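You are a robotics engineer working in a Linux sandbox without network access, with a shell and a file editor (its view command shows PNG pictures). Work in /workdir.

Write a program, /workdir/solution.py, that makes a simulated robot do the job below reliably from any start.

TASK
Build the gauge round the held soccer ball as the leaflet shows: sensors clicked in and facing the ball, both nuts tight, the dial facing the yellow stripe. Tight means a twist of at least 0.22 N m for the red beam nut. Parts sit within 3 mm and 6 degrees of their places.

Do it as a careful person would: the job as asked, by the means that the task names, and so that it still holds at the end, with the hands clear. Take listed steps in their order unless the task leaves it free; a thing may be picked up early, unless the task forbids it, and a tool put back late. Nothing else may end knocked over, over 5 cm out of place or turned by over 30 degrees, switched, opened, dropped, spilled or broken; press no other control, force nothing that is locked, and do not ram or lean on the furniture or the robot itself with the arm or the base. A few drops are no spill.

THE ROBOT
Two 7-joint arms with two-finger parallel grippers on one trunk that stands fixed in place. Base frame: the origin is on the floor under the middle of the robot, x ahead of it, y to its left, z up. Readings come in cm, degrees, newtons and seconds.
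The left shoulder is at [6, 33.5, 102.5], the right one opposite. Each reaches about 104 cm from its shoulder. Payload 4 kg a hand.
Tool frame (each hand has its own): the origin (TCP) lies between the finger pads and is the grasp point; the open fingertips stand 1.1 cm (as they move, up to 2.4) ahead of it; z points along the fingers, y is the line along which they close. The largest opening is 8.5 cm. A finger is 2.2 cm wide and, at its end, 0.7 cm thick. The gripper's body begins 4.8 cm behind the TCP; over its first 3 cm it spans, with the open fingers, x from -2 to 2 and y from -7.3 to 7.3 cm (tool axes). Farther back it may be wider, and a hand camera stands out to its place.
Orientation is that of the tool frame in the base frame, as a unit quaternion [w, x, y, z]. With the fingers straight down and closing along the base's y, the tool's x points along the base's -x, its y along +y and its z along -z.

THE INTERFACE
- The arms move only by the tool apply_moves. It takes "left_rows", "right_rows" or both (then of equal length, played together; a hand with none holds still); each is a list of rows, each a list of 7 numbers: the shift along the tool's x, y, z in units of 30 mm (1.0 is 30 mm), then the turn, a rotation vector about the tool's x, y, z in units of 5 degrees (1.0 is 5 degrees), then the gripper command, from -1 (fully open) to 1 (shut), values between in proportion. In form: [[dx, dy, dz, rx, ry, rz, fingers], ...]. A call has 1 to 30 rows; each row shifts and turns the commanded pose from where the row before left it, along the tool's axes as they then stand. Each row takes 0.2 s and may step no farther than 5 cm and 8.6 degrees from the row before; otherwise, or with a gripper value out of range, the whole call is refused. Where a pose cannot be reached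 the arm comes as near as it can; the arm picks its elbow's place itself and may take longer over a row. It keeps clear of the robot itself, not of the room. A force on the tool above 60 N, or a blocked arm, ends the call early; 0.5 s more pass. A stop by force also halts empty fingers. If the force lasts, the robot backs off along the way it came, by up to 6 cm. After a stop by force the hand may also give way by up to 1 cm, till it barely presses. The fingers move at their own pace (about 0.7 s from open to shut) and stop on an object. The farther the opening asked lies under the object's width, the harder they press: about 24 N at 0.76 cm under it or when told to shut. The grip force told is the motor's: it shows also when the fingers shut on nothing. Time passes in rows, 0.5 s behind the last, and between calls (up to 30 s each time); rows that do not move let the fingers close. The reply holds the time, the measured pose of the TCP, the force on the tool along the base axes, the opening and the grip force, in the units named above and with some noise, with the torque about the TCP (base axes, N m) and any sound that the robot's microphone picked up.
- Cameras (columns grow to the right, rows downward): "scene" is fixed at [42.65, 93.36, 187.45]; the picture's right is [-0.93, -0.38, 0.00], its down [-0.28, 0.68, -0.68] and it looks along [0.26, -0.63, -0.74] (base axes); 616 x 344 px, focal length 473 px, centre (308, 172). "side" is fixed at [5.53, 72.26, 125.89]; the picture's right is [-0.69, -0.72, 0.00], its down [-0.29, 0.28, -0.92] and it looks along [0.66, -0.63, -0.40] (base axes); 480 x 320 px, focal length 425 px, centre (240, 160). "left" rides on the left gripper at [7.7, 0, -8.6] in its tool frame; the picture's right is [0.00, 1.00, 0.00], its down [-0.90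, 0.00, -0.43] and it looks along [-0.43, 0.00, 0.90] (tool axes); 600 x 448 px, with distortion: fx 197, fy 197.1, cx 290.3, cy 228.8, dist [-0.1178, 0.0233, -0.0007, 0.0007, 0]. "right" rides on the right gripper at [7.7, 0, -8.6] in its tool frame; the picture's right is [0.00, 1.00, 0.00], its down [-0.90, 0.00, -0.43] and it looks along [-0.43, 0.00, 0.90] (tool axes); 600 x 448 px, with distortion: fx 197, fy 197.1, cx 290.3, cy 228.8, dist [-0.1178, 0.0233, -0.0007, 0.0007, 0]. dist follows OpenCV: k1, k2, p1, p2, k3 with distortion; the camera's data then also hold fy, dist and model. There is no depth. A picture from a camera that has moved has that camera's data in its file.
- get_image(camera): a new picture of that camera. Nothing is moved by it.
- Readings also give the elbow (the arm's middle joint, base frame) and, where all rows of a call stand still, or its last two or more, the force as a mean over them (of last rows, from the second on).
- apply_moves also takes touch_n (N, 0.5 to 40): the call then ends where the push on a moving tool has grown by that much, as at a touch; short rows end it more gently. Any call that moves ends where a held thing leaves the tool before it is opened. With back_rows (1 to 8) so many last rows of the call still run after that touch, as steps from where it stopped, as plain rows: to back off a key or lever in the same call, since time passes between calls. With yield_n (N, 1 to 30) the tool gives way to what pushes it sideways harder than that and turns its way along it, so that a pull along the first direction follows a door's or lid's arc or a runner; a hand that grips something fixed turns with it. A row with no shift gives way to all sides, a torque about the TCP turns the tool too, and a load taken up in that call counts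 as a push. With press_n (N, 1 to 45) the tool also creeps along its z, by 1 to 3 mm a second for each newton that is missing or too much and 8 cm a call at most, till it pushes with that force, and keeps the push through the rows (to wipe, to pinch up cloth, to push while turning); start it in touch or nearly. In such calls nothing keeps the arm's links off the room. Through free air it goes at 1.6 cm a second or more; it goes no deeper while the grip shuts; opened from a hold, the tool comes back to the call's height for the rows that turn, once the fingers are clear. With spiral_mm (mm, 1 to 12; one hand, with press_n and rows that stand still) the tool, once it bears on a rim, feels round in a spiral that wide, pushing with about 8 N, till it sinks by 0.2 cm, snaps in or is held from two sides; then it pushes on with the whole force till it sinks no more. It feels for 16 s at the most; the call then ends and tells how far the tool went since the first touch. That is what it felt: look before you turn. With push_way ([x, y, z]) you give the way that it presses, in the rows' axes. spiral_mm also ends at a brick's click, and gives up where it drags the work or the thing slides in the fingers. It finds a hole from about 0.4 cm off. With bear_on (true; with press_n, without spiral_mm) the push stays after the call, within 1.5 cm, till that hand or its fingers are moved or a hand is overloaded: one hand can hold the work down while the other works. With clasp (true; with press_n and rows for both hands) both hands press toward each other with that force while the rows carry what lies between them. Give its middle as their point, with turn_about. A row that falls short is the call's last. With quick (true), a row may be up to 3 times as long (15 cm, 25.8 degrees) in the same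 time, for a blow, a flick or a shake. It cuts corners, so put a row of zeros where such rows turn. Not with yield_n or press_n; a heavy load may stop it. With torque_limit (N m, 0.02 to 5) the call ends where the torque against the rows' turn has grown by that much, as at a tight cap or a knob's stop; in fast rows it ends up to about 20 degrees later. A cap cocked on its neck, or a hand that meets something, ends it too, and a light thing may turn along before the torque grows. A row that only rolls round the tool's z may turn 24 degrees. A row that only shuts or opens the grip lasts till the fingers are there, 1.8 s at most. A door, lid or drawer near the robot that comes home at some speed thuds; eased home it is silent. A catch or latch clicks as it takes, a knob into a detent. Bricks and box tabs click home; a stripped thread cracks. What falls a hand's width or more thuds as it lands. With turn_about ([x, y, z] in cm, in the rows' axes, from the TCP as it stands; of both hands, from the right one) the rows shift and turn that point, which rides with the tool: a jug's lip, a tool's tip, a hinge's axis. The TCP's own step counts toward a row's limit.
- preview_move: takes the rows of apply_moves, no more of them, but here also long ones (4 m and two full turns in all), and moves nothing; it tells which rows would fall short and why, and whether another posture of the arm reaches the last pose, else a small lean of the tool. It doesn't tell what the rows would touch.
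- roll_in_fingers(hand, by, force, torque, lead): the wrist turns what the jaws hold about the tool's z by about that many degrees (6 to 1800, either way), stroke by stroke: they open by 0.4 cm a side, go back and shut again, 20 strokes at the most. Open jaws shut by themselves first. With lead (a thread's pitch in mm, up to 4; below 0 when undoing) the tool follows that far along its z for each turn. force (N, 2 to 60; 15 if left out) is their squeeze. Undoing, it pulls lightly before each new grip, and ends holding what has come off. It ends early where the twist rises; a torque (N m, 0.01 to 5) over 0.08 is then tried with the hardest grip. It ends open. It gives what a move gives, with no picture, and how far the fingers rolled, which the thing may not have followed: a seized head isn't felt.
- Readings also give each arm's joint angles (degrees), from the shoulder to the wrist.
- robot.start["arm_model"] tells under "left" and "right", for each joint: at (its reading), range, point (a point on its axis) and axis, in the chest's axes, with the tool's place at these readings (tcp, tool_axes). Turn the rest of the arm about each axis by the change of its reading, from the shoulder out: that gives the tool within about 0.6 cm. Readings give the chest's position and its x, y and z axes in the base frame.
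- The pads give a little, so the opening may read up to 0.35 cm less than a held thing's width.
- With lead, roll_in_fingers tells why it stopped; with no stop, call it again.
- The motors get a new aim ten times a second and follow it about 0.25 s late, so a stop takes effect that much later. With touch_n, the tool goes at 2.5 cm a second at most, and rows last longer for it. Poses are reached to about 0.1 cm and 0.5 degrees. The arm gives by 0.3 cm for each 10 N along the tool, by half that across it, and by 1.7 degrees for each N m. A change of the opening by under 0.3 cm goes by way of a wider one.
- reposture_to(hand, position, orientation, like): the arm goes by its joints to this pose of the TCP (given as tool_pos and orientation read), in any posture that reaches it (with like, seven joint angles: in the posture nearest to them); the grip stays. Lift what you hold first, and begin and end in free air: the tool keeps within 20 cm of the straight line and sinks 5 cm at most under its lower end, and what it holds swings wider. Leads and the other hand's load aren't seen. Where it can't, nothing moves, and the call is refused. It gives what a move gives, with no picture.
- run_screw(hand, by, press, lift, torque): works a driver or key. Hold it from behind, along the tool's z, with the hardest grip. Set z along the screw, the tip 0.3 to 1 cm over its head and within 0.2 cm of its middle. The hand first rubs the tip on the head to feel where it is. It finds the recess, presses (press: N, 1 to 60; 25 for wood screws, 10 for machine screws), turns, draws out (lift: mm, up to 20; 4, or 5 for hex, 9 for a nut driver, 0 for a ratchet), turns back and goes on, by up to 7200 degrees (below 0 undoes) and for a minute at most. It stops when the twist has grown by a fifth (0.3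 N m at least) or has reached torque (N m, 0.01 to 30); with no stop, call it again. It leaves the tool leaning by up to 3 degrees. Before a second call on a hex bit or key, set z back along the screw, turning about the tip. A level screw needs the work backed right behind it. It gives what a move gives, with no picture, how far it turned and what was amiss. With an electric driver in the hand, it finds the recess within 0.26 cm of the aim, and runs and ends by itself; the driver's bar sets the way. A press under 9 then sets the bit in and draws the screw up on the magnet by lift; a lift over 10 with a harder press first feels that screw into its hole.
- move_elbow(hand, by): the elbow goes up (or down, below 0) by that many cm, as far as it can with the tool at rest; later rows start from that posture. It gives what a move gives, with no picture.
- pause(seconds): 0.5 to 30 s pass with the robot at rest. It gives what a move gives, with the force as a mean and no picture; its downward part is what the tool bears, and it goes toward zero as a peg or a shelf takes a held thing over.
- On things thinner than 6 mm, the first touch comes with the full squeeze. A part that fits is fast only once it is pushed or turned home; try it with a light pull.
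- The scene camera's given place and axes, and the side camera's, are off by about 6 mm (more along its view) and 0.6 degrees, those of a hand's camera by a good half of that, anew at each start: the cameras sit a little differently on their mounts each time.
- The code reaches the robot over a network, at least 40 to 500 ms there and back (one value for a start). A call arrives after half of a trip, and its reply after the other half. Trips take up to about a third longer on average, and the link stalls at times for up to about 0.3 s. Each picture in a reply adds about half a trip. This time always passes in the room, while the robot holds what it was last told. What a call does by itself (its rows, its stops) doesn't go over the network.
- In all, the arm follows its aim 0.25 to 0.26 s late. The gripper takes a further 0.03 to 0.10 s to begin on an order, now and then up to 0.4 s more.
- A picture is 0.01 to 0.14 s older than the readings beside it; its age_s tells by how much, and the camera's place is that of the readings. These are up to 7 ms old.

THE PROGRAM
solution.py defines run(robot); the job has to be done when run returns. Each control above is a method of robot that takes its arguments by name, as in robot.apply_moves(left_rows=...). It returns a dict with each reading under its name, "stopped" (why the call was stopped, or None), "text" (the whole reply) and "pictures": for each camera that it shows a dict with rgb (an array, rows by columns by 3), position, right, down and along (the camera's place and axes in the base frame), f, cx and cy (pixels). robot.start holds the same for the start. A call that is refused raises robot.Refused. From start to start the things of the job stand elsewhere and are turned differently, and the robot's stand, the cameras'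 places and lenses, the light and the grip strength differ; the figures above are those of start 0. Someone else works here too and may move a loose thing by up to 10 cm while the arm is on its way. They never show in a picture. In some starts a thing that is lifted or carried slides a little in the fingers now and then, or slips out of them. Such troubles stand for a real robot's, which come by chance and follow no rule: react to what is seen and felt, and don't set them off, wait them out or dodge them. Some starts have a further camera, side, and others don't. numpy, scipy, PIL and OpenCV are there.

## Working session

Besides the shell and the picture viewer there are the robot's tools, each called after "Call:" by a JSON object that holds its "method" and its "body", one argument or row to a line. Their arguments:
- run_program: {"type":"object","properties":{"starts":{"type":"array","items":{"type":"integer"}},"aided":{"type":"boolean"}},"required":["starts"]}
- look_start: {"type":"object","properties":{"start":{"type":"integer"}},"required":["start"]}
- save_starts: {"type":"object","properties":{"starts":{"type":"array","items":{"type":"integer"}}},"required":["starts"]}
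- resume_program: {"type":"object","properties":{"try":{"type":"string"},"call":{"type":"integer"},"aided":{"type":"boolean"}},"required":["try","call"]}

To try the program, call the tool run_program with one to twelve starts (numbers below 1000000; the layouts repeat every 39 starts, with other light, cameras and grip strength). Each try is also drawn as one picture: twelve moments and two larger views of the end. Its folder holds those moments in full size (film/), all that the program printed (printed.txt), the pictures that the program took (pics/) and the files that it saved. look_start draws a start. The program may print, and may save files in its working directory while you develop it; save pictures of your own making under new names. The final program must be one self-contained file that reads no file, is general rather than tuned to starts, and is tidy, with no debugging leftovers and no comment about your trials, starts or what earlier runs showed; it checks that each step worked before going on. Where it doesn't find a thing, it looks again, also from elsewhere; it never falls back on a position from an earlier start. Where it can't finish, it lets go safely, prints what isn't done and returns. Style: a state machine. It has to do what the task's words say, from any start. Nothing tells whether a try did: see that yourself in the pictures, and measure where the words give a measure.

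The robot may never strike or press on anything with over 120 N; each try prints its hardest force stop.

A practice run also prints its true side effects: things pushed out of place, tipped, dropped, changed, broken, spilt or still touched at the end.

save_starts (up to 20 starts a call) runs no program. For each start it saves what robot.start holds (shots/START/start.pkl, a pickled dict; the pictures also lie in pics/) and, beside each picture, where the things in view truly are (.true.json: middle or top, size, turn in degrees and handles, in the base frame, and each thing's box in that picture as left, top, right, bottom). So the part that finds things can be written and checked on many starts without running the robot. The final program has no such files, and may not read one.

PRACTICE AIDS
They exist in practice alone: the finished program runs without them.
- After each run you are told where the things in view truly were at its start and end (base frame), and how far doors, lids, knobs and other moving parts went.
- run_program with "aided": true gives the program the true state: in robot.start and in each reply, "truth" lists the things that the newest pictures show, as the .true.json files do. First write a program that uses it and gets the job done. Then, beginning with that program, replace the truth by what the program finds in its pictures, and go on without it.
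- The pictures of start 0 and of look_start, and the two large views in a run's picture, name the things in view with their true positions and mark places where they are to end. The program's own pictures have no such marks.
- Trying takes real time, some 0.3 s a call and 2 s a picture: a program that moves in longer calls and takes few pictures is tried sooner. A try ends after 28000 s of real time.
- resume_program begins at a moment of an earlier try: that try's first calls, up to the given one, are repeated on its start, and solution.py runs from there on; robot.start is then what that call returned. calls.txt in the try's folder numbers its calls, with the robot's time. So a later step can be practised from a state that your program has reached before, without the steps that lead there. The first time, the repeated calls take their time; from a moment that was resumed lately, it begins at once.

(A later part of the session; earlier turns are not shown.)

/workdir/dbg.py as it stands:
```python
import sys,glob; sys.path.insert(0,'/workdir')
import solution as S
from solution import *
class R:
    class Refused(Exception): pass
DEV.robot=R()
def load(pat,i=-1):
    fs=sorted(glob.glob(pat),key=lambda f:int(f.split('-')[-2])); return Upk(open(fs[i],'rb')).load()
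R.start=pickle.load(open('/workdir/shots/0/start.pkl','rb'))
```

```bash
cd /workdir && wc -l src/*.py && grep -n "aloft" src/*.py && sed -n 1,400p src/f_finding.py
```

```text
   243 src/a_geometry.py
   170 src/b_parts.py
   246 src/c_vision.py
   331 src/d_motion.py
   382 src/e_grips.py
   439 src/f_finding.py
   155 src/f_model.py
   267 src/g_arm.py
   692 src/h_job.py
  2925 total
src/f_finding.py:322:    def aloft(self, pose):
src/f_model.py:96:                leaning = max([leaning, *search.aloft(match.pose)], key=lambda match: match.merit)


# --------------------------------------------------------------------------- finding things

CELL = 0.5
CHART = np.stack(np.meshgrid(np.arange(BENCH_FRONT, BENCH_BACK + 10, CELL), np.arange(BENCH_RIGHT, BENCH_LEFT, CELL),
                             indexing="ij"), -1)


def on_bench(points, margin=0.0):
    x, y = points[..., 0], points[..., 1]
    return (x > BENCH_FRONT + margin) & (x < BENCH_BACK + 10) & (y > BENCH_RIGHT + margin) & (y < BENCH_LEFT - margin)


def wood_tint(views):
    """The bench's colour in one camera: the warmer half of what lies where the bench is."""
    samples = []
    for view in views:
        rows, columns = (index[::40] for index in np.nonzero(view.open_pixels()))
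        samples.append(view.tints()[rows, columns][on_bench(view.on_level(np.c_[columns, rows], BENCH_TOP), 2)])
    samples = np.concatenate(samples)
    warmth = samples[:, 1] + samples[:, 2]
    return np.median(samples[warmth > np.median(warmth)], 0)


def tint_at(views, colour, points):
    """The mean likeness to a colour of what the views show at some points."""
    values = [read_pixels(view.likeness(colour), view.project(points)[0][None])[0, view.in_plain_sight(points)]
              for view in views]
    return np.concatenate(values + [[0.0]]).mean()


def find_stripe(views):
    """The base's rough pose from its yellow stripe, or None."""
    top = BENCH_TOP + PLATE_THICKNESS
    points = np.concatenate([view.on_level(np.argwhere(view.likeness("yellow") * view.open_pixels() > 0.5)[:, ::-1], top)
                             for view in views if (view.likeness("yellow") > 0.5).any()] + [np.zeros((0, 3))])
    points = np.unique(np.round(points[on_bench(points), :2] * 4), axis=0) / 4
    if len(points) < 60:
        return None
    pairs = points[DICE.integers(len(points), size=(300, 2))]
    across = unit(pairs[:, 0] - pairs[:, 1])[:, ::-1] * [1, -1]
    near = np.abs(((points - pairs[:, :1]) * across[:, None]).sum(2)) < 0.7
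    points = points[near[(near.sum(1) * across.any(1)).argmax()]]
    way = np.linalg.svd(points - points.mean(0), full_matrices=False)[2][0]
    places = np.sort((points - points.mean(0)) @ way)
    start = places[(np.searchsorted(places, places + 40.5) - np.arange(len(places))).argmax()]
    end = places[places < start + 40.5][-1]
    if end - start < 37:
        return None
    middle = shift(*(points.mean(0) + way * (start + end) / 2), top) @ heading(*way)
    plate = np.array([[-3.5, y, 0] for y in (-21, -14, -12, 12, 14, 21)])
    return max((middle @ turn(z=side) @ shift(5.5) for side in (90, -90)),
               key=lambda pose: tint_at(views, "grey", carry(pose, plate)))


def calibrate(views, base):
    """The base's exact pose, or None. Each lens learns how it really sits on its gripper.

    The base's edges give a first fit; the cameras' own open fingers then sharpen it.
    """
    place, ball = Freedom(np.zeros(6), np.zeros(3)).mover(base), carry(base, BALL_HEIGHT * UP)
    lenses = list(dict.fromkeys(view.lens for view in views))
    spread = np.array([1, 1, 0.05, 0.02, 0.02, 2] + [0.4, 0.4, 0.4, 0.5, 0.5, 0.5] * len(lenses))
    plates, pads = [], []
    for i, lens in enumerate(lenses, 1):
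        def mount(values, i=i, given=lens.given):
            return given @ nudge(values[6 * i:6 * i + 6])
        plates.append([Sighting(view, BASE, place, ball=ball, mount=mount) for view in views if view.lens is lens])
        pads.append([PadSighting(view, mount) for view in views if view.lens is lens])
    values = np.zeros(len(spread))
    for _ in range(6):
        values = Fit(sum(plates, []), spread, values, (8, 7, 6, 5, 4, 3, 2, 2)).values
        values = Fit(sum(plates + pads, []), spread, values, (6, 5, 4, 3, 2, 2, 1.5)).values
        supports = [np.concatenate([sighting.hits(values) for sighting in group]).mean() for group in plates + pads]
        LOG("calib", values, np.array(supports), six(place(values)))  # dev
        if min(supports[:len(lenses)]) > 0.65 and min(supports[len(lenses):]) > 0.8:
            for lens, group in zip(lenses, pads):
                lens.mount = group[0].mount(values)
            Lens.gripper_mask.cache_clear()
            return place(values)
        values = values + DICE.normal(0, spread / 5)
    return None


def resemblance(view, shown, kind, poses, reach):
    """For each pose, summed over its edges in sight: how well they show, and their number.

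    An edge counts for its contrast, a silhouette also for the part's colour ending there.
    reach is in pixels to either side.
    """
    shape, some, eye = kind.shape, kind.coarse, view.camera[:3, 3]
    eyes = np.einsum("nij,ni->nj", poses[:, :3, :3], eye - poses[:, :3, 3])
    toward = unit(eyes[:, None] - shape.points[some])
    a, b = (toward * shape.normals_a[some]).sum(2), (toward * shape.normals_b[some]).sum(2)
    pose, edge = np.nonzero((a * b < 0) | ((np.minimum(a, b) > 0.2) & (shape.kinds[some] == Shape.OUTLINE)))
    silhouette, sample = (a * b < 0)[pose, edge], some[edge]
    out = np.cross(shape.tangents[sample], toward[pose, edge])
    out *= np.sign((out * (shape.normals_a + shape.normals_b)[sample]).sum(1) + 1e-9)[:, None]
    to_camera = (inverse(view.camera) @ poses)[pose]
    points = np.einsum("nij,nj->ni", to_camera[:, :3, :3], shape.points[sample]) + to_camera[:, :3, 3]
    pixels, inside = view.lens.project(points)
    step = reach * unit(view.lens.project(points + 0.05 * np.einsum("nij,nj->ni", to_camera[:, :3, :3], out))[0] - pixels)

    def read(image, side):
        columns, rows = np.clip(np.round(pixels + side * step), 0, view.lens.size - 1).astype(int).T
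        return image[rows, columns]

    likeness = view.likeness(kind.colour)
    weight = inside * read(shown, 1) * read(shown, -1)
    contrast = ramp(np.linalg.norm(read(view.smooth, 1) - read(view.smooth, -1), axis=1), 8, 40)
    colour = read(likeness, -1) - 0.7 * read(likeness, 1)
    merit = np.where(silhouette, 0.3 * contrast + 0.7 * colour, contrast * 0.8)
    sums, counts = np.bincount(pose, weight * merit, len(poses)), np.bincount(pose, weight, len(poses))
    pixels, inside = view.project(carry(poses, shape.telltales[:, :3]))
    columns, rows = np.moveaxis(np.clip(np.round(pixels), 0, view.lens.size - 1).astype(int), -1, 0)
    weight = 3 * inside * shown[rows, columns]
    return sums + (weight * (0.3 + (likeness[rows, columns] - 0.5) * shape.telltales[:, 3])).sum(1), counts + weight.sum(1)


def stands_out(colours):
    """How plainly a rod shows on each of some lines across it: log colours at three points on it and one to each side."""
    unlike = np.linalg.norm(colours[:, :, None] - colours[:, None, ::4], axis=3)
    return unlike[:, 1:4].min(2).mean(1) - 0.3 * unlike[:, 0, 1]


def jostle(poses, pivot, frame, spread):
    """Each pose moved by chance along the frame's axes and turned about its pivot."""
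    steps = DICE.normal(size=(len(poses), 6)) * spread
    turns = Rotation.from_rotvec(steps[:, 3:] @ frame[:3, :3].T, degrees=True).as_matrix()
    pivots, moved = carry(poses, pivot[None])[:, 0], poses.copy()
    moved[:, :3, :3] = turns @ poses[:, :3, :3]
    moved[:, :3, 3] = pivots + steps[:, :3] @ frame[:3, :3].T - moved[:, :3, :3] @ pivot
    return moved


class Freedom:
    """How far a part's pose may be off, along and about a frame's axes, round a pivot in the part."""

    def __init__(self, spread, pivot, frame=np.eye(4)):
        self.spread, self.pivot, self.frame = np.array(spread, float), np.asarray(pivot, float), frame

    def mover(self, pose):
        at = self.frame.copy()
        at[:3, 3] = carry(pose, self.pivot)
        rest = inverse(at) @ pose
        return lambda values: at @ nudge(values[:6]) @ rest

    def spreads_between(self, pose, other):
        """How far apart two poses are, counted in spreads, by the widest gap."""
        at = moved_to(self.frame, carry(pose, self.pivot))
        step = inverse(at) @ other @ inverse(pose) @ at
        return (np.abs(np.r_[step[:3, 3], rotation_vector(step)]) / (self.spread + [0.1, 0.1, 0.1, 1, 1, 1])).max()


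def lying(kind, pose=None):
    """The freedom of a part that rests on something level. An upright round part keeps its turn."""
    keeps_turn = pose is not None and len(kind.alike) > 4 and abs(pose[2, 2]) > 0.95
    return Freedom([0.7, 0.7, 0.02, 0.1, 0.1, 0.01 if keeps_turn else min(20, 90 / kind.size)], kind.middle)


def propped(kind, pose, scale=1.0):
    """The freedom of a part that may also lean, or lie higher or lower."""
    lean_by = min(8, 40 / kind.size)
    return Freedom(np.array([0.4, 0.4, 0.4, lean_by, lean_by, lying(kind, pose).spread[5] / 2]) * scale, kind.middle)


def seated(kind):
    """The freedom of a part that its seat guides."""
    lean_by = min(2, 25 / kind.size)
    return Freedom([0.2, 0.2, 0.4, lean_by, lean_by, min(lying(kind, AS_BUILT).spread[5], 2)], kind.middle)


def gripped(kind, tool, held, scale=1.0):
    """The freedom of a part that may have slid between the pads. The dial may also roll on them."""
    aside, roll = (0.1, 2) if kind is DIAL else (0.03, 0.3)
    return Freedom([0.3 * scale, aside, 0.3 * scale, roll, 3 * scale, roll], inverse(held)[:3, 3], tool)


class Match:
    """A part's pose that fits some views, and how sure it is."""

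    def __init__(self, pose, fit, score):
        self.pose, self.score = pose, score
        self.support, self.count, self.samples = fit.support, fit.count, fit.samples
        self.merit = (self.support + score) / 2

    @property
    def sure(self):
        return self.count >= 25 and self.support > 0.4 and self.merit > 0.5

    @property
    def likely(self):
        """Enough for a part that is where it was thought to be."""
        return self.sure or (self.count >= 12 and self.support > 0.65)

    @property
    def refuted(self):
        return self.samples >= 40 and self.merit < 0.28


class Search:
    """Looks for one kind of part in some views; boxes and the ball are known things in them."""

    def __init__(self, views, kind, boxes, ball):
        self.views, self.kind, self.ball = views, kind, ball
        self.blockers = Solids(boxes) if boxes else None
        self.shown = [view.open_pixels() for view in views]

    def scores(self, poses, reach):
        totals, spots = np.zeros((2, len(poses))), carry(poses, self.kind.spots)
        for view, shown in zip(self.views, self.shown):
            pixels, inside = view.project(spots)
            columns, rows = np.moveaxis(np.clip(pixels, 0, view.lens.size - 1).astype(int), -1, 0)
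            seen = (inside * shown[rows, columns]).any(1)
            if seen.any():
                totals[:, seen] += resemblance(view, shown, self.kind, poses[seen], reach)
        return totals[0] / (totals[1] + 8)

    def chart(self, height):
        """The bench from above: how well the views agree on the part's colour at a height."""
        points = np.c_[CHART.reshape(-1, 2), np.full(CHART.size // 2, height)]
        sums, counts = np.zeros((2, len(points)))
        for view, shown in zip(self.views, self.shown):
            pixels, inside = view.project(points)
            columns, rows = np.round(pixels[inside]).astype(int).T
            sums[inside] += shown[rows, columns] * view.likeness(self.kind.colour)[rows, columns]
            counts[inside] += shown[rows, columns]
        return (sums / (counts + 0.1)).reshape(CHART.shape[:2]).astype(np.float32)

    def proposals(self, rest):
        """Poses of one rest whose footprint covers the colour on the chart, with none round it."""
        kind, poses, merits = self.kind, [], []
        chart, half = self.chart(carry(rest, kind.middle)[2]), int((kind.size / 2 + 3) / CELL)
        for spin in spins(2 if kind.long else 15):
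            inside = np.zeros((2 * half + 1,) * 2, np.float32)
            for (x, y, _), radius in zip(carry(spin @ rest, kind.balls[:, :3]) / CELL + half, kind.balls[:, 3] / CELL):
                cv2.circle(inside, (round(y), round(x)), round(radius - 0.3), 1, -1)
            ring = cv2.dilate(inside, np.ones((11, 11))) - cv2.dilate(inside, np.ones((7, 7)))
            cover = cv2.filter2D(chart, -1, inside / inside.sum() - 0.7 * ring / ring.sum(), borderType=cv2.BORDER_CONSTANT)
            rows, columns = np.nonzero((cover > 0.15) & (cover >= cv2.dilate(cover, np.ones((5, 5)))))
            poses += [shift(*place) @ spin @ rest for place in CHART[rows, columns]]
            merits += list(cover[rows, columns])
        return [poses[i] for i in np.argsort(merits)[::-1][:300]]

    def breed(self, poses, freedom, families=6):
        """Improves the best few unlike poses by random changes, from coarse to fine."""
        scores, heads = self.scores(poses, 4), []
        middles = carry(poses, self.kind.middle[None])[:, 0]
        while len(heads) < families and scores.max(initial=0) > 0.15:
            best = scores.argmax()
            heads.append(poses[best])
            turned = np.abs(poses[:, :3, :3] - poses[best, :3, :3]).max((1, 2)) > 0.5
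            away = np.abs((middles - middles[best]) @ poses[best, :3, :3])
            scores[(away < np.maximum(self.kind.extent / 2, 1.5)).all(1) & (~turned | self.kind.long)] = 0
        heads = np.reshape(heads, (-1, 4, 4))
        for scale, reach in ((1, 4), (0.7, 3), (0.4, 3), (0.25, 2), (0.12, 1.5)):
            if len(heads):
                young = jostle(np.repeat(heads, 60, 0), freedom.pivot, freedom.frame, freedom.spread * scale)
                young[::60] = heads
                heads = young[self.scores(young, reach).reshape(-1, 60).argmax(1) + 60 * np.arange(len(heads))]
        return heads

    def fit(self, pose, freedom, reaches=(3, 2, 2)):
        place = freedom.mover(pose)
        fit = Fit([Sighting(view, self.kind.shape, place, self.blockers, self.ball) for view in self.views],
                  freedom.spread, reaches=reaches)
        pose = place(fit.values)
        return Match(pose, fit, self.scores(pose[None], 2)[0])

    def near(self, pose, freedom):
        """The part where it is thought to be, or as far from there as its freedom lets it be."""
        def worth(match):
            return match.merit - 0.025 * min(freedom.spreads_between(pose, match.pose), 3) ** 2

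        match = self.fit(pose, freedom, (4, 3, 2, 2))
        if match.count < 25 or match.support < 0.85:
            tries = jostle(np.tile(pose, (500, 1, 1)), freedom.pivot, freedom.frame, freedom.spread)
            bred = self.breed(tries, Freedom(freedom.spread / 2, freedom.pivot, freedom.frame), 2)
            others = [self.fit(other, freedom) for other in (*bred, *tries[np.argsort(-self.scores(tries, 3))[:4]])]
            match = max([match] + [other for other in others if other.support > match.support - 0.08
                                   and worth(other) > worth(match) + 0.03], key=worth)
        if self.facing(match.pose) < -1:
            match = self.fit(self.kind.turned_round(match.pose), freedom)
        return self.fit(self.rolled(match.pose, resting=False), freedom) if self.kind is DIAL else match

    def leave_out(self, boxes):
        """Keeps the search off the pixels that show the ball, the next table or some known things."""
        self.shown = [view.open_pixels([*boxes, NEXT_TABLE], self.ball) for view in self.views]

    def matches(self, poses, rests):
        """The best few matches that grow out of some rough poses, which stand for so many ways to rest."""
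        freedom = lying(self.kind)
        heads = self.breed(np.reshape(poses, (-1, 4, 4)), freedom, 4 + 2 * rests)
        heads = heads[on_bench(carry(heads, self.kind.middle[None])[:, 0], 1.5)]
        scores = self.scores(heads, 2)
        rivals = [heads[i] for i in np.argsort(-scores)[:3 + rests // 3] if scores[i] > scores.max() - 0.2]
        matches = [self.fit(pose, freedom) for rival in rivals for pose in self.variants(rival)]
        if self.kind is BUSH and rests > 1 and matches:      # it is so small that its rests look much alike
            place = rivals[0] @ inverse(BUSH.laid(rivals[0]))
            matches += [self.fit(place @ spin @ rest, freedom, (4, 3, 2, 2)) for spin in spins(20) for rest in BUSH.rests]
        return matches

    def variants(self, pose):
        """Settles what a fit leaves open: which way a part faces, and where a long part's ends may be."""
        pose = self.fit(pose, lying(self.kind)).pose
        if self.kind is DIAL and lean(pose) > 45:
            pose = self.rolled(pose, resting=True)
        if self.kind is CARRIER:        # its square sleeve fits four ways
            poses = pose @ spins(90)
            pose = poses[self.scores(poses, 2).argmax()]
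        if self.kind.long:
            pose = self.slid([pose, self.kind.turned_round(pose)], np.arange(-8, 8, 0.2))[0]
            if self.facing(pose) < -1:
                pose = self.slid([self.kind.turned_round(pose)], np.arange(-3, 3, 0.2))[0]
            return self.slid([pose], (-0.6, 0, 0.6))
        if self.kind is DIAL or abs(self.facing(pose)) > 1:
            return [pose if self.facing(pose) >= 0 else self.kind.turned_round(pose)]
        middle = shift(*carry(pose, self.kind.middle))
        return self.slid(middle @ spins(180) @ inverse(middle) @ pose, [0])[:1]

    def aloft(self, pose):
        """Matches for a long part that leans or lies on something, from a pose on the bench that looks like it in one view."""
        kind, poses = self.kind, []
        ends = carry(pose, kind.middle + np.outer([-0.5, 0.5], kind.size * kind.lengthwise))
        rises = np.array(list(itertools.product(np.arange(0, 32, 1.5), repeat=2)))[:, :, None]
        for view in self.views:
            rays = view.camera[:3, 3] - ends
            for first, last in ends + rises * rays / rays[:, 2:]:
                tipped = swing(unit(ends[1] - ends[0]), unit(last - first)) @ pose
                poses.append(moved_to(tipped, (first + last) / 2) @ shift(*-kind.middle))
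        poses = self.slid(self.slid(poses, [0])[:60], np.arange(-12, 12.1, 1.5))
        rolls = [shift(*kind.middle) @ turn(*roll * kind.lengthwise) @ shift(*-kind.middle) for roll in range(-90, 90, 15)]
        for head in self.breed(poses, propped(kind, pose, 2), 3):
            head = self.slid(head @ rolls, [0])[0]
            yield from (self.near(variant, propped(kind, variant)) for variant in self.variants(head))

    def slid(self, poses, slides):
        """Some poses, each slid along the part's length by some distances; the best come first."""
        poses = np.array([pose @ shift(*self.kind.lengthwise * slide) for pose in poses for slide in slides])
        return poses[np.argsort(-self.scores(poses, 2), kind="stable")]

    def rolled(self, dial, resting):
        """The dial turned in its round case, so that its red pointer, its knob and its stem lie where they show.

        A resting dial keeps its stem's slope. Another turns far only for its pointer, and not for views of its rim.
        """
        rolls = np.arange(-180, 180, 0.5)
        poses = dial @ shift(z=DIAL_MIDDLE) @ np.array([turn(x=roll) for roll in rolls]) @ shift(z=-DIAL_MIDDLE)
        case, (pointer, rods) = Solids(placed(dial, DIAL.shape.boxes[:1])), np.zeros((2, len(poses)))

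        def across(view, point, radius, normal):
            """For each pose, the colours on a line across a rod and to either side, and whether they are in sight."""
            offsets = np.array([[-radius - 0.25], [-radius / 2], [0], [radius / 2], [radius + 0.25]])
            points = carry(poses, np.array([point])) + offsets * unit(np.cross(poses[:, :3, 2], normal))[:, None]
            flat = points.reshape(-1, 3)
            seen = view.in_plain_sight(flat, self.blockers, self.ball) & ~case.hide(flat, view.camera[:3, 3], 0.0)
            return np.log(read_pixels(view.smooth, view.project(points)[0]) + 20), seen.reshape(len(poses), -1).all(1)

        for view in self.views:
            toward = unit(view.camera[:3, 3] - carry(dial, DIAL_MIDDLE * UP))
            if resting or abs(toward @ dial[:3, 0]) > 0.25:
                for z in np.arange(0.6, 2, 0.2):
                    colours, seen = across(view, (-1.05, 0, DIAL_MIDDLE + z), 0.06, dial[:3, 0])
                    pointer += seen * (colours @ [1, -0.5, -0.5] @ [-0.5, 1 / 3, 1 / 3, 1 / 3, -0.5])
                for z, radius in DIAL_RODS:
                    colours, seen = across(view, (0, 0, z), radius, toward)
                    rods += seen * np.clip(stands_out(colours), 0, 0.5)
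        DEV.roll = pointer, rods  # dev
        allowed = np.abs(poses[:, 2, 2] - dial[2, 2]) < 0.05 if resting else (np.abs(rolls) <= 30) | (pointer.max() > 0.4)
        scores = (3 * np.maximum(pointer, 0) + rods) * allowed
        return poses[np.convolve(scores, np.hanning(11), "same").argmax()] if scores.max() > 0.6 else dial

    def facing(self, pose):
        """Over 1 where a part plainly faces the way that its pose has it, under -1 where it faces back."""
        shows = {POST: self.stud_shows, CARRIER: self.socket_shows, SENSOR: self.arrow_shows, NUT: self.collar_shows,
                 DIAL: self.face_shows}
        return sum(shows[self.kind](view, pose) for view in self.views) if self.kind in shows else 0.0

    def stud_shows(self, view, post):
        """Compares the ends of a lying post with its top, whose thin stud stands out against the wood, or its foot."""
        lengths = []
        for pose in (post, POST.turned_round(post)):
            axis = carry(pose, np.outer(POST_LENGTH + np.arange(-1, 4, 0.2), UP))
            aside = unit(np.cross(pose[:3, 2], view.camera[:3, 3] - axis[0]))
            lines = axis[:, None] + np.outer([-0.8, -0.2, 0, 0.2, 0.8], aside)
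            seen = view.in_plain_sight(lines.reshape(-1, 3), self.blockers, self.ball).reshape(len(lines), -1).all(1)
            pixels = view.project(lines)[0]
            on_wood = read_pixels(view.likeness("grey"), pixels)[:, ::4].mean(1) < 0.3
            lengths.append(0.2 * (seen & on_wood & (stands_out(np.log(read_pixels(view.smooth, pixels) + 20)) > 0.08)).sum())
        DEV.lengths = lengths  # dev
        return 2 * (ramp(lengths[0], 0.4, 1.2) - ramp(lengths[1], 0.4, 1.2))

    def light_on_rings(self, view, frame, radii):
        """The log brightness round some rings in a frame's x-y plane, wherever all of them are in sight."""
        rings = carry(frame, np.array([[*point, 0] for radius in radii for point in circle(radius, sides=24)]))
        seen = view.in_plain_sight(rings, self.blockers, self.ball).reshape(len(radii), -1).all(0)
        return np.log(read_pixels(view.smooth, view.project(rings)[0][None])[0].sum(1) + 10).reshape(len(radii), -1)[:, seen]

    def collar_shows(self, view, nut):
```

```bash
cd /workdir && cat src/f_model.py
```

```text
# --------------------------------------------------------------------------- what is where

BLOCK_TOP = BENCH_TOP + BLOCK_HEIGHT
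SEARCH_ORDER = (BEAM, POST, SPACER, CARRIER, NUT, BUSH, DIAL, SENSOR)      # what is found masks later searches


def in_block(pose):
    return lean(pose) < 15 and abs(pose[2, 3] - BLOCK_TOP) < 1


def is_platform(pose, half, is_round):
    """Whether a box is one that small parts may stand on, as the block and the plate are."""
    return half.prod() > 50 and lean(pose) < 5 and not is_round


class Part:
    """One of the gauge's parts; its pose is None while it is held or not known."""

    def __init__(self, kind):
        self.kind, self.pose, self.last_seen = kind, None, None
        self.level = True       # whether it rests flat on something level
        self.fast = False       # whether it has clicked in or been tightened
        self.built = False
        self.hole = None        # where it stood in the block
        self.views = []         # those that show it where it now is
        self.doubted = []       # poses that it was thought to have, but that came to nothing

    @property
    def middle(self):
        return carry(self.pose, self.kind.middle)

    def freedom(self, pose):
        return lying(self.kind, pose) if self.level else propped(self.kind, pose, 0.5)

    def note_hole(self):
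        if self.kind in (SENSOR, DIAL) and in_block(self.pose):
            self.hole = self.pose

    def belief(self, match):
        """How much a match counts. Parts are delivered upright; a pose counts less each time it comes to nothing."""
        middle = carry(match.pose, self.kind.middle)
        doubts = sum(np.linalg.norm(carry(pose, self.kind.middle) - middle) < 1 and self.kind.angle(pose, match.pose) < 19
                     for pose in self.doubted)
        return match.merit + 0.04 * match.pose[2, 2] - 0.08 * doubts

    def forget(self):
        self.doubted.append(self.pose)
        self.lose(self.middle)

    def lose(self, place):
        self.pose, self.last_seen, self.views = None, place, []


class Bench:
    """What is known of the things on the bench."""

    def __init__(self, kinds):
        self.parts = [Part(kind) for kind in sorted(kinds, key=SEARCH_ORDER.index)]
        self.base = self.block = self.leaflet = None

    @property
    def ball(self):
        return carry(self.base, BALL_HEIGHT * UP)

    def things(self, without=None):
        """The boxes of all that is known on the bench."""
        known = [(self.base, BASE), (self.block, BLOCK), (self.leaflet, LEAFLET.shape)]
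        known += [(part.pose, part.kind.shape) for part in self.parts if part is not without]
        return [solid for pose, shape in known if pose is not None for solid in placed(pose, shape.boxes)]

    def room(self, without=None, balls=()):
        """What there is to keep clear of; the middle of the bench while the ball is not found."""
        if self.base is None:
            return Room(FURNITURE + [box(BENCH_FRONT + 8, BENCH_BACK, -30, 10, BENCH_TOP, BENCH_TOP + 28)], balls)
        return Room(FURNITURE + self.things(without), [[*self.ball, BALL_RADIUS], *balls])

    def search(self, views, part):
        return Search(views, part.kind, self.things(part), self.ball)

    def find(self, part, views):
        """Looks for a part in some views: first as it is delivered, then however it may have come to lie."""
        kind, search = part.kind, self.search(views, part)
        search.leave_out([solid for solid in self.things(part) if kind.long or not is_platform(*solid)])
        rests = [raised(rest, BENCH_TOP) for rest in kind.rests]
        if kind in (SENSOR, DIAL):
            rests.insert(0, shift(*-kind.middle[:2], BLOCK_TOP))
        matches = search.matches(search.proposals(rests[0]), 1) if part.last_seen is None else []
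        match, part.level = max(matches, key=part.belief, default=None), True
        if not (match and match.sure):
            poses = [pose for rest in rests for pose in search.proposals(rest)] + self.on_platforms(search)
            match = max(search.matches(poses, 2 * len(rests)), key=part.belief, default=None)
            leaning = match and search.near(match.pose, propped(kind, match.pose, 2))
            if leaning and kind.long and match.merit < 0.65:
                leaning = max([leaning, *search.aloft(match.pose)], key=lambda match: match.merit)
            DEV.found(part, match); DEV.found(part, leaning)  # dev
            if leaning and leaning.merit > match.merit + 0.08:
                match, part.level = leaning, False
        DEV.found(part, match)  # dev
        if match and match.sure and match.count > 130 * kind.long:
            part.pose = match.pose
            part.note_hole()
            self.place_block()

    def on_platforms(self, search):
        """Rough poses in which the part of a search may rest on the plate or on the block."""
        kind, poses = search.kind, []
        for frame, half, _ in [placed(pose, shape.boxes)[0] for pose, shape in ((self.base, BASE), (self.block, BLOCK))
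                               if pose is not None]:
            poses += [pose for rest in kind.rests for pose in search.proposals(raised(rest, frame[2, 3] + half[2]))
                      if (np.abs(carry(inverse(frame) @ pose, kind.middle)) < half + kind.size / 4)[:2].all()]
        return poses

    def find_leaflet(self, views):
        """Looks for the leaflet at the back of the bench's left half, or near where it last stood."""
        if self.leaflet is None:
            middle, spans = shift(BENCH_BACK + 2, BENCH_LEFT / 2, BENCH_TOP), (9, 12, 4)
        else:
            middle, spans = self.leaflet, (3, 3, 2)
        poses = np.array([middle @ shift(x, y) @ turn(z=3 * yaw)
                          for x, y, yaw in itertools.product(*(range(-span, span + 1) for span in spans))])
        search = Search(views, LEAFLET, [], self.ball)
        match = search.fit(poses[search.scores(poses, 4).argmax()], lying(LEAFLET), (10, 8, 6, 5, 4, 3, 2, 2))
        LOG("leaflet", six(match.pose), match.support, match.count, match.score)  # dev
        if match.sure and match.support > 0.7:
            self.leaflet = match.pose

    def place_block(self):
        """The block stands under the dial, and runs from there to the sensors."""
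        standing = {part.kind: part.pose for part in self.parts if part.pose is not None and in_block(part.pose)}
        if DIAL in standing:
            end = standing[DIAL] @ turn(z=-90)
            if SENSOR in standing:
                x, y, _ = end[:3, 3] - standing[SENSOR][:3, 3]
                end = moved_to(heading(x, y), end[:3, 3])
            self.block = end @ shift(-DIAL_HOLE)

    def review(self, view):
        """Forgets the loose parts that a view shows to be gone from their places; tells whether there are any."""
        near = [part for part in self.parts if part.pose is not None and not part.built
                and np.linalg.norm(part.middle - view.camera[:3, 3]) < 35]
        gone = [part for part in near if self.search([view], part).fit(part.pose, part.freedom(part.pose)).refuted]
        DEV.review(self, view, near)  # dev
        for part in gone:
            part.forget()
        return bool(gone)

    def free_places(self, part, kind, rest, clearance=1.5):
        """Poses of one rest in which a part could be set down."""
        yaws = spins(30)[:max(1, 12 // len(kind.alike)) if rest[2, 2] > 0.99 else 12]
        spots = itertools.product(*((68, 74), range(-54, 46, 3)) if kind.long else ((58, 62, 68, 75), range(-54, 40, 7)))
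        poses = np.array([shift(x, y, BENCH_TOP) @ yaw @ rest for x, y in spots for yaw in yaws])
        poses = poses[on_bench(carry(poses, kind.balls[:, :3]), 2).all(1)]
        return poses[Room(self.things(part), [*self.ball, BALL_RADIUS]).tool_gaps(poses, kind.balls) > clearance]
```

```bash
cd /workdir && cat ed.py && cat t_lr.py && ls -t *.py | head -10 && cat fk.sh fr.sh
```

```text
def sub(f,old,new,count=1):
    f='/workdir/'+f; s=open(f).read(); assert old in s,(f,old); open(f,'w').write(s.replace(old,new,count))
def cut(f,a,b,new):
    f='/workdir/'+f; s=open(f).read(); i=s.index(a); j=len(s) if b is None else s.index(b,i); open(f,'w').write(s[:i]+new+s[j:])
"""t_lr.py kinds runs-glob [parity]: re-run Bench.find on logged look_round views"""
from dbg import *
import os
S.LOG.f=open('/dev/null','w')
def lv(run,n,job):
    d=pickle.load(open(f'{run}/p{n:04d}.pkl','rb')); p=d['pic']; p['rgb']=cv2.imread(f'{run}/p{n:04d}.png')[...,::-1].copy()
    v=View(p,job.arms[d['hand']].lens,d['opening']); v.d=d; v.n=n; return v
def cases(kinds,pat):
    for run in sorted(glob.glob('/workdir/runs/'+pat)):
        pics=sorted(int(f[-8:-4]) for f in glob.glob(run+'/p????.pkl')); seen=set()
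        for f in sorted(glob.glob(run+'/st_*look_round.pkl'),key=lambda f:int(f.split('-')[-2])):
            n=int(os.path.basename(f)[3:].split('-')[0])
            if n in seen: continue
            ns=[]
            for k in pics:
                if k>n:
                    d=pickle.load(open(f'{run}/p{k:04d}.pkl','rb'))
                    if not d['tag'].endswith('look_round'): break
                    ns.append(k); tag=d['tag']
            if not ns or not any(k in tag for k in kinds): continue
            job=Upk(open(f,'rb')).load(); job.bench.__dict__.setdefault('leaflet',None); [p.__dict__.setdefault('doubted',[]) for p in job.bench.parts]
            lost=[p for p in job.bench.parts if p.pose is None and p.kind.name in kinds]
            if lost: seen.add(n); yield run,ns,job,lost[0]
if __name__=='__main__':
  for i,(run,ns,job,part) in enumerate(cases(sys.argv[1].split(','),sys.argv[2])):
    if len(sys.argv)>3 and i%2!=int(sys.argv[3]): continue
    V=[lv(run,n,job) for n in (ns[-4:] if len(ns)<=4 else ns[:3])]; ns=ns[:4]; t=time.process_time()
    job.bench.find(part,V); T=V[-1].d['truth']; T=T['things'] if isinstance(T,dict) else T or []
    T=[t for t in T if t['name']==NAMES[part.kind.name]]
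    if part.pose is None: print(run[-11:],ns,part.kind.name,'none',[(t['centre'],t['tilt']) for t in T]); continue
    c=carry(part.pose,CENTRE[part.kind.name]); tr=min(T,key=lambda t:np.linalg.norm(t['centre']-c)) if T else dict(centre=c*0,tilt=0)
    m=job.bench.search(V,part).fit(part.pose,part.freedom(part.pose))
    bad=np.linalg.norm(c-tr['centre'])>0.9 or (abs(lean(part.pose)-tr['tilt'])>12 and tr['tilt']<170)
    print(run[-11:],ns,part.kind.name,c.round(1),'%.0f'%lean(part.pose),'true',tr['centre'],tr['tilt'],'%.2f %.2f'%(m.support,m.score),'%.0fs'%(time.process_time()-t),'BAD'*bool(bad),flush=True)
solution.py
t_lr.py
e1.py
x8.py
t_mc.py
t_122c.py
t_tip.py
t_stud.py
t_122b.py
t_122.py
# fk.sh starts...
export OPENBLAS_NUM_THREADS=1
cp /workdir/solution.py /tmp/fsol/solution.py 2>/dev/null || (mkdir -p /tmp/fsol; cp /workdir/solution.py /tmp/fsol/)
printf '%s\n' "$@" | xargs -P ${P:-2} -I{} sh -c 'timeout 1500 python3 /workdir/fake.py {} > /tmp/fsol/out{}.txt 2>&1'
for i in "$@"; do echo "--- $i: $(tail -2 /tmp/fsol/out$i.txt | tr '\n' ' ') repos $(grep -c ' repos' /tmp/f_start$i/log.txt) $(grep 'robot time' /tmp/f_start$i/log.txt)"; grep -h "^plan\|SETB\|SHORT" /tmp/f_start$i/log.txt | awk '/SETB|SHORT|False/{print;f=1;next} f||$6>0.9{print} {f=0}' | cut -c1-170; done
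```

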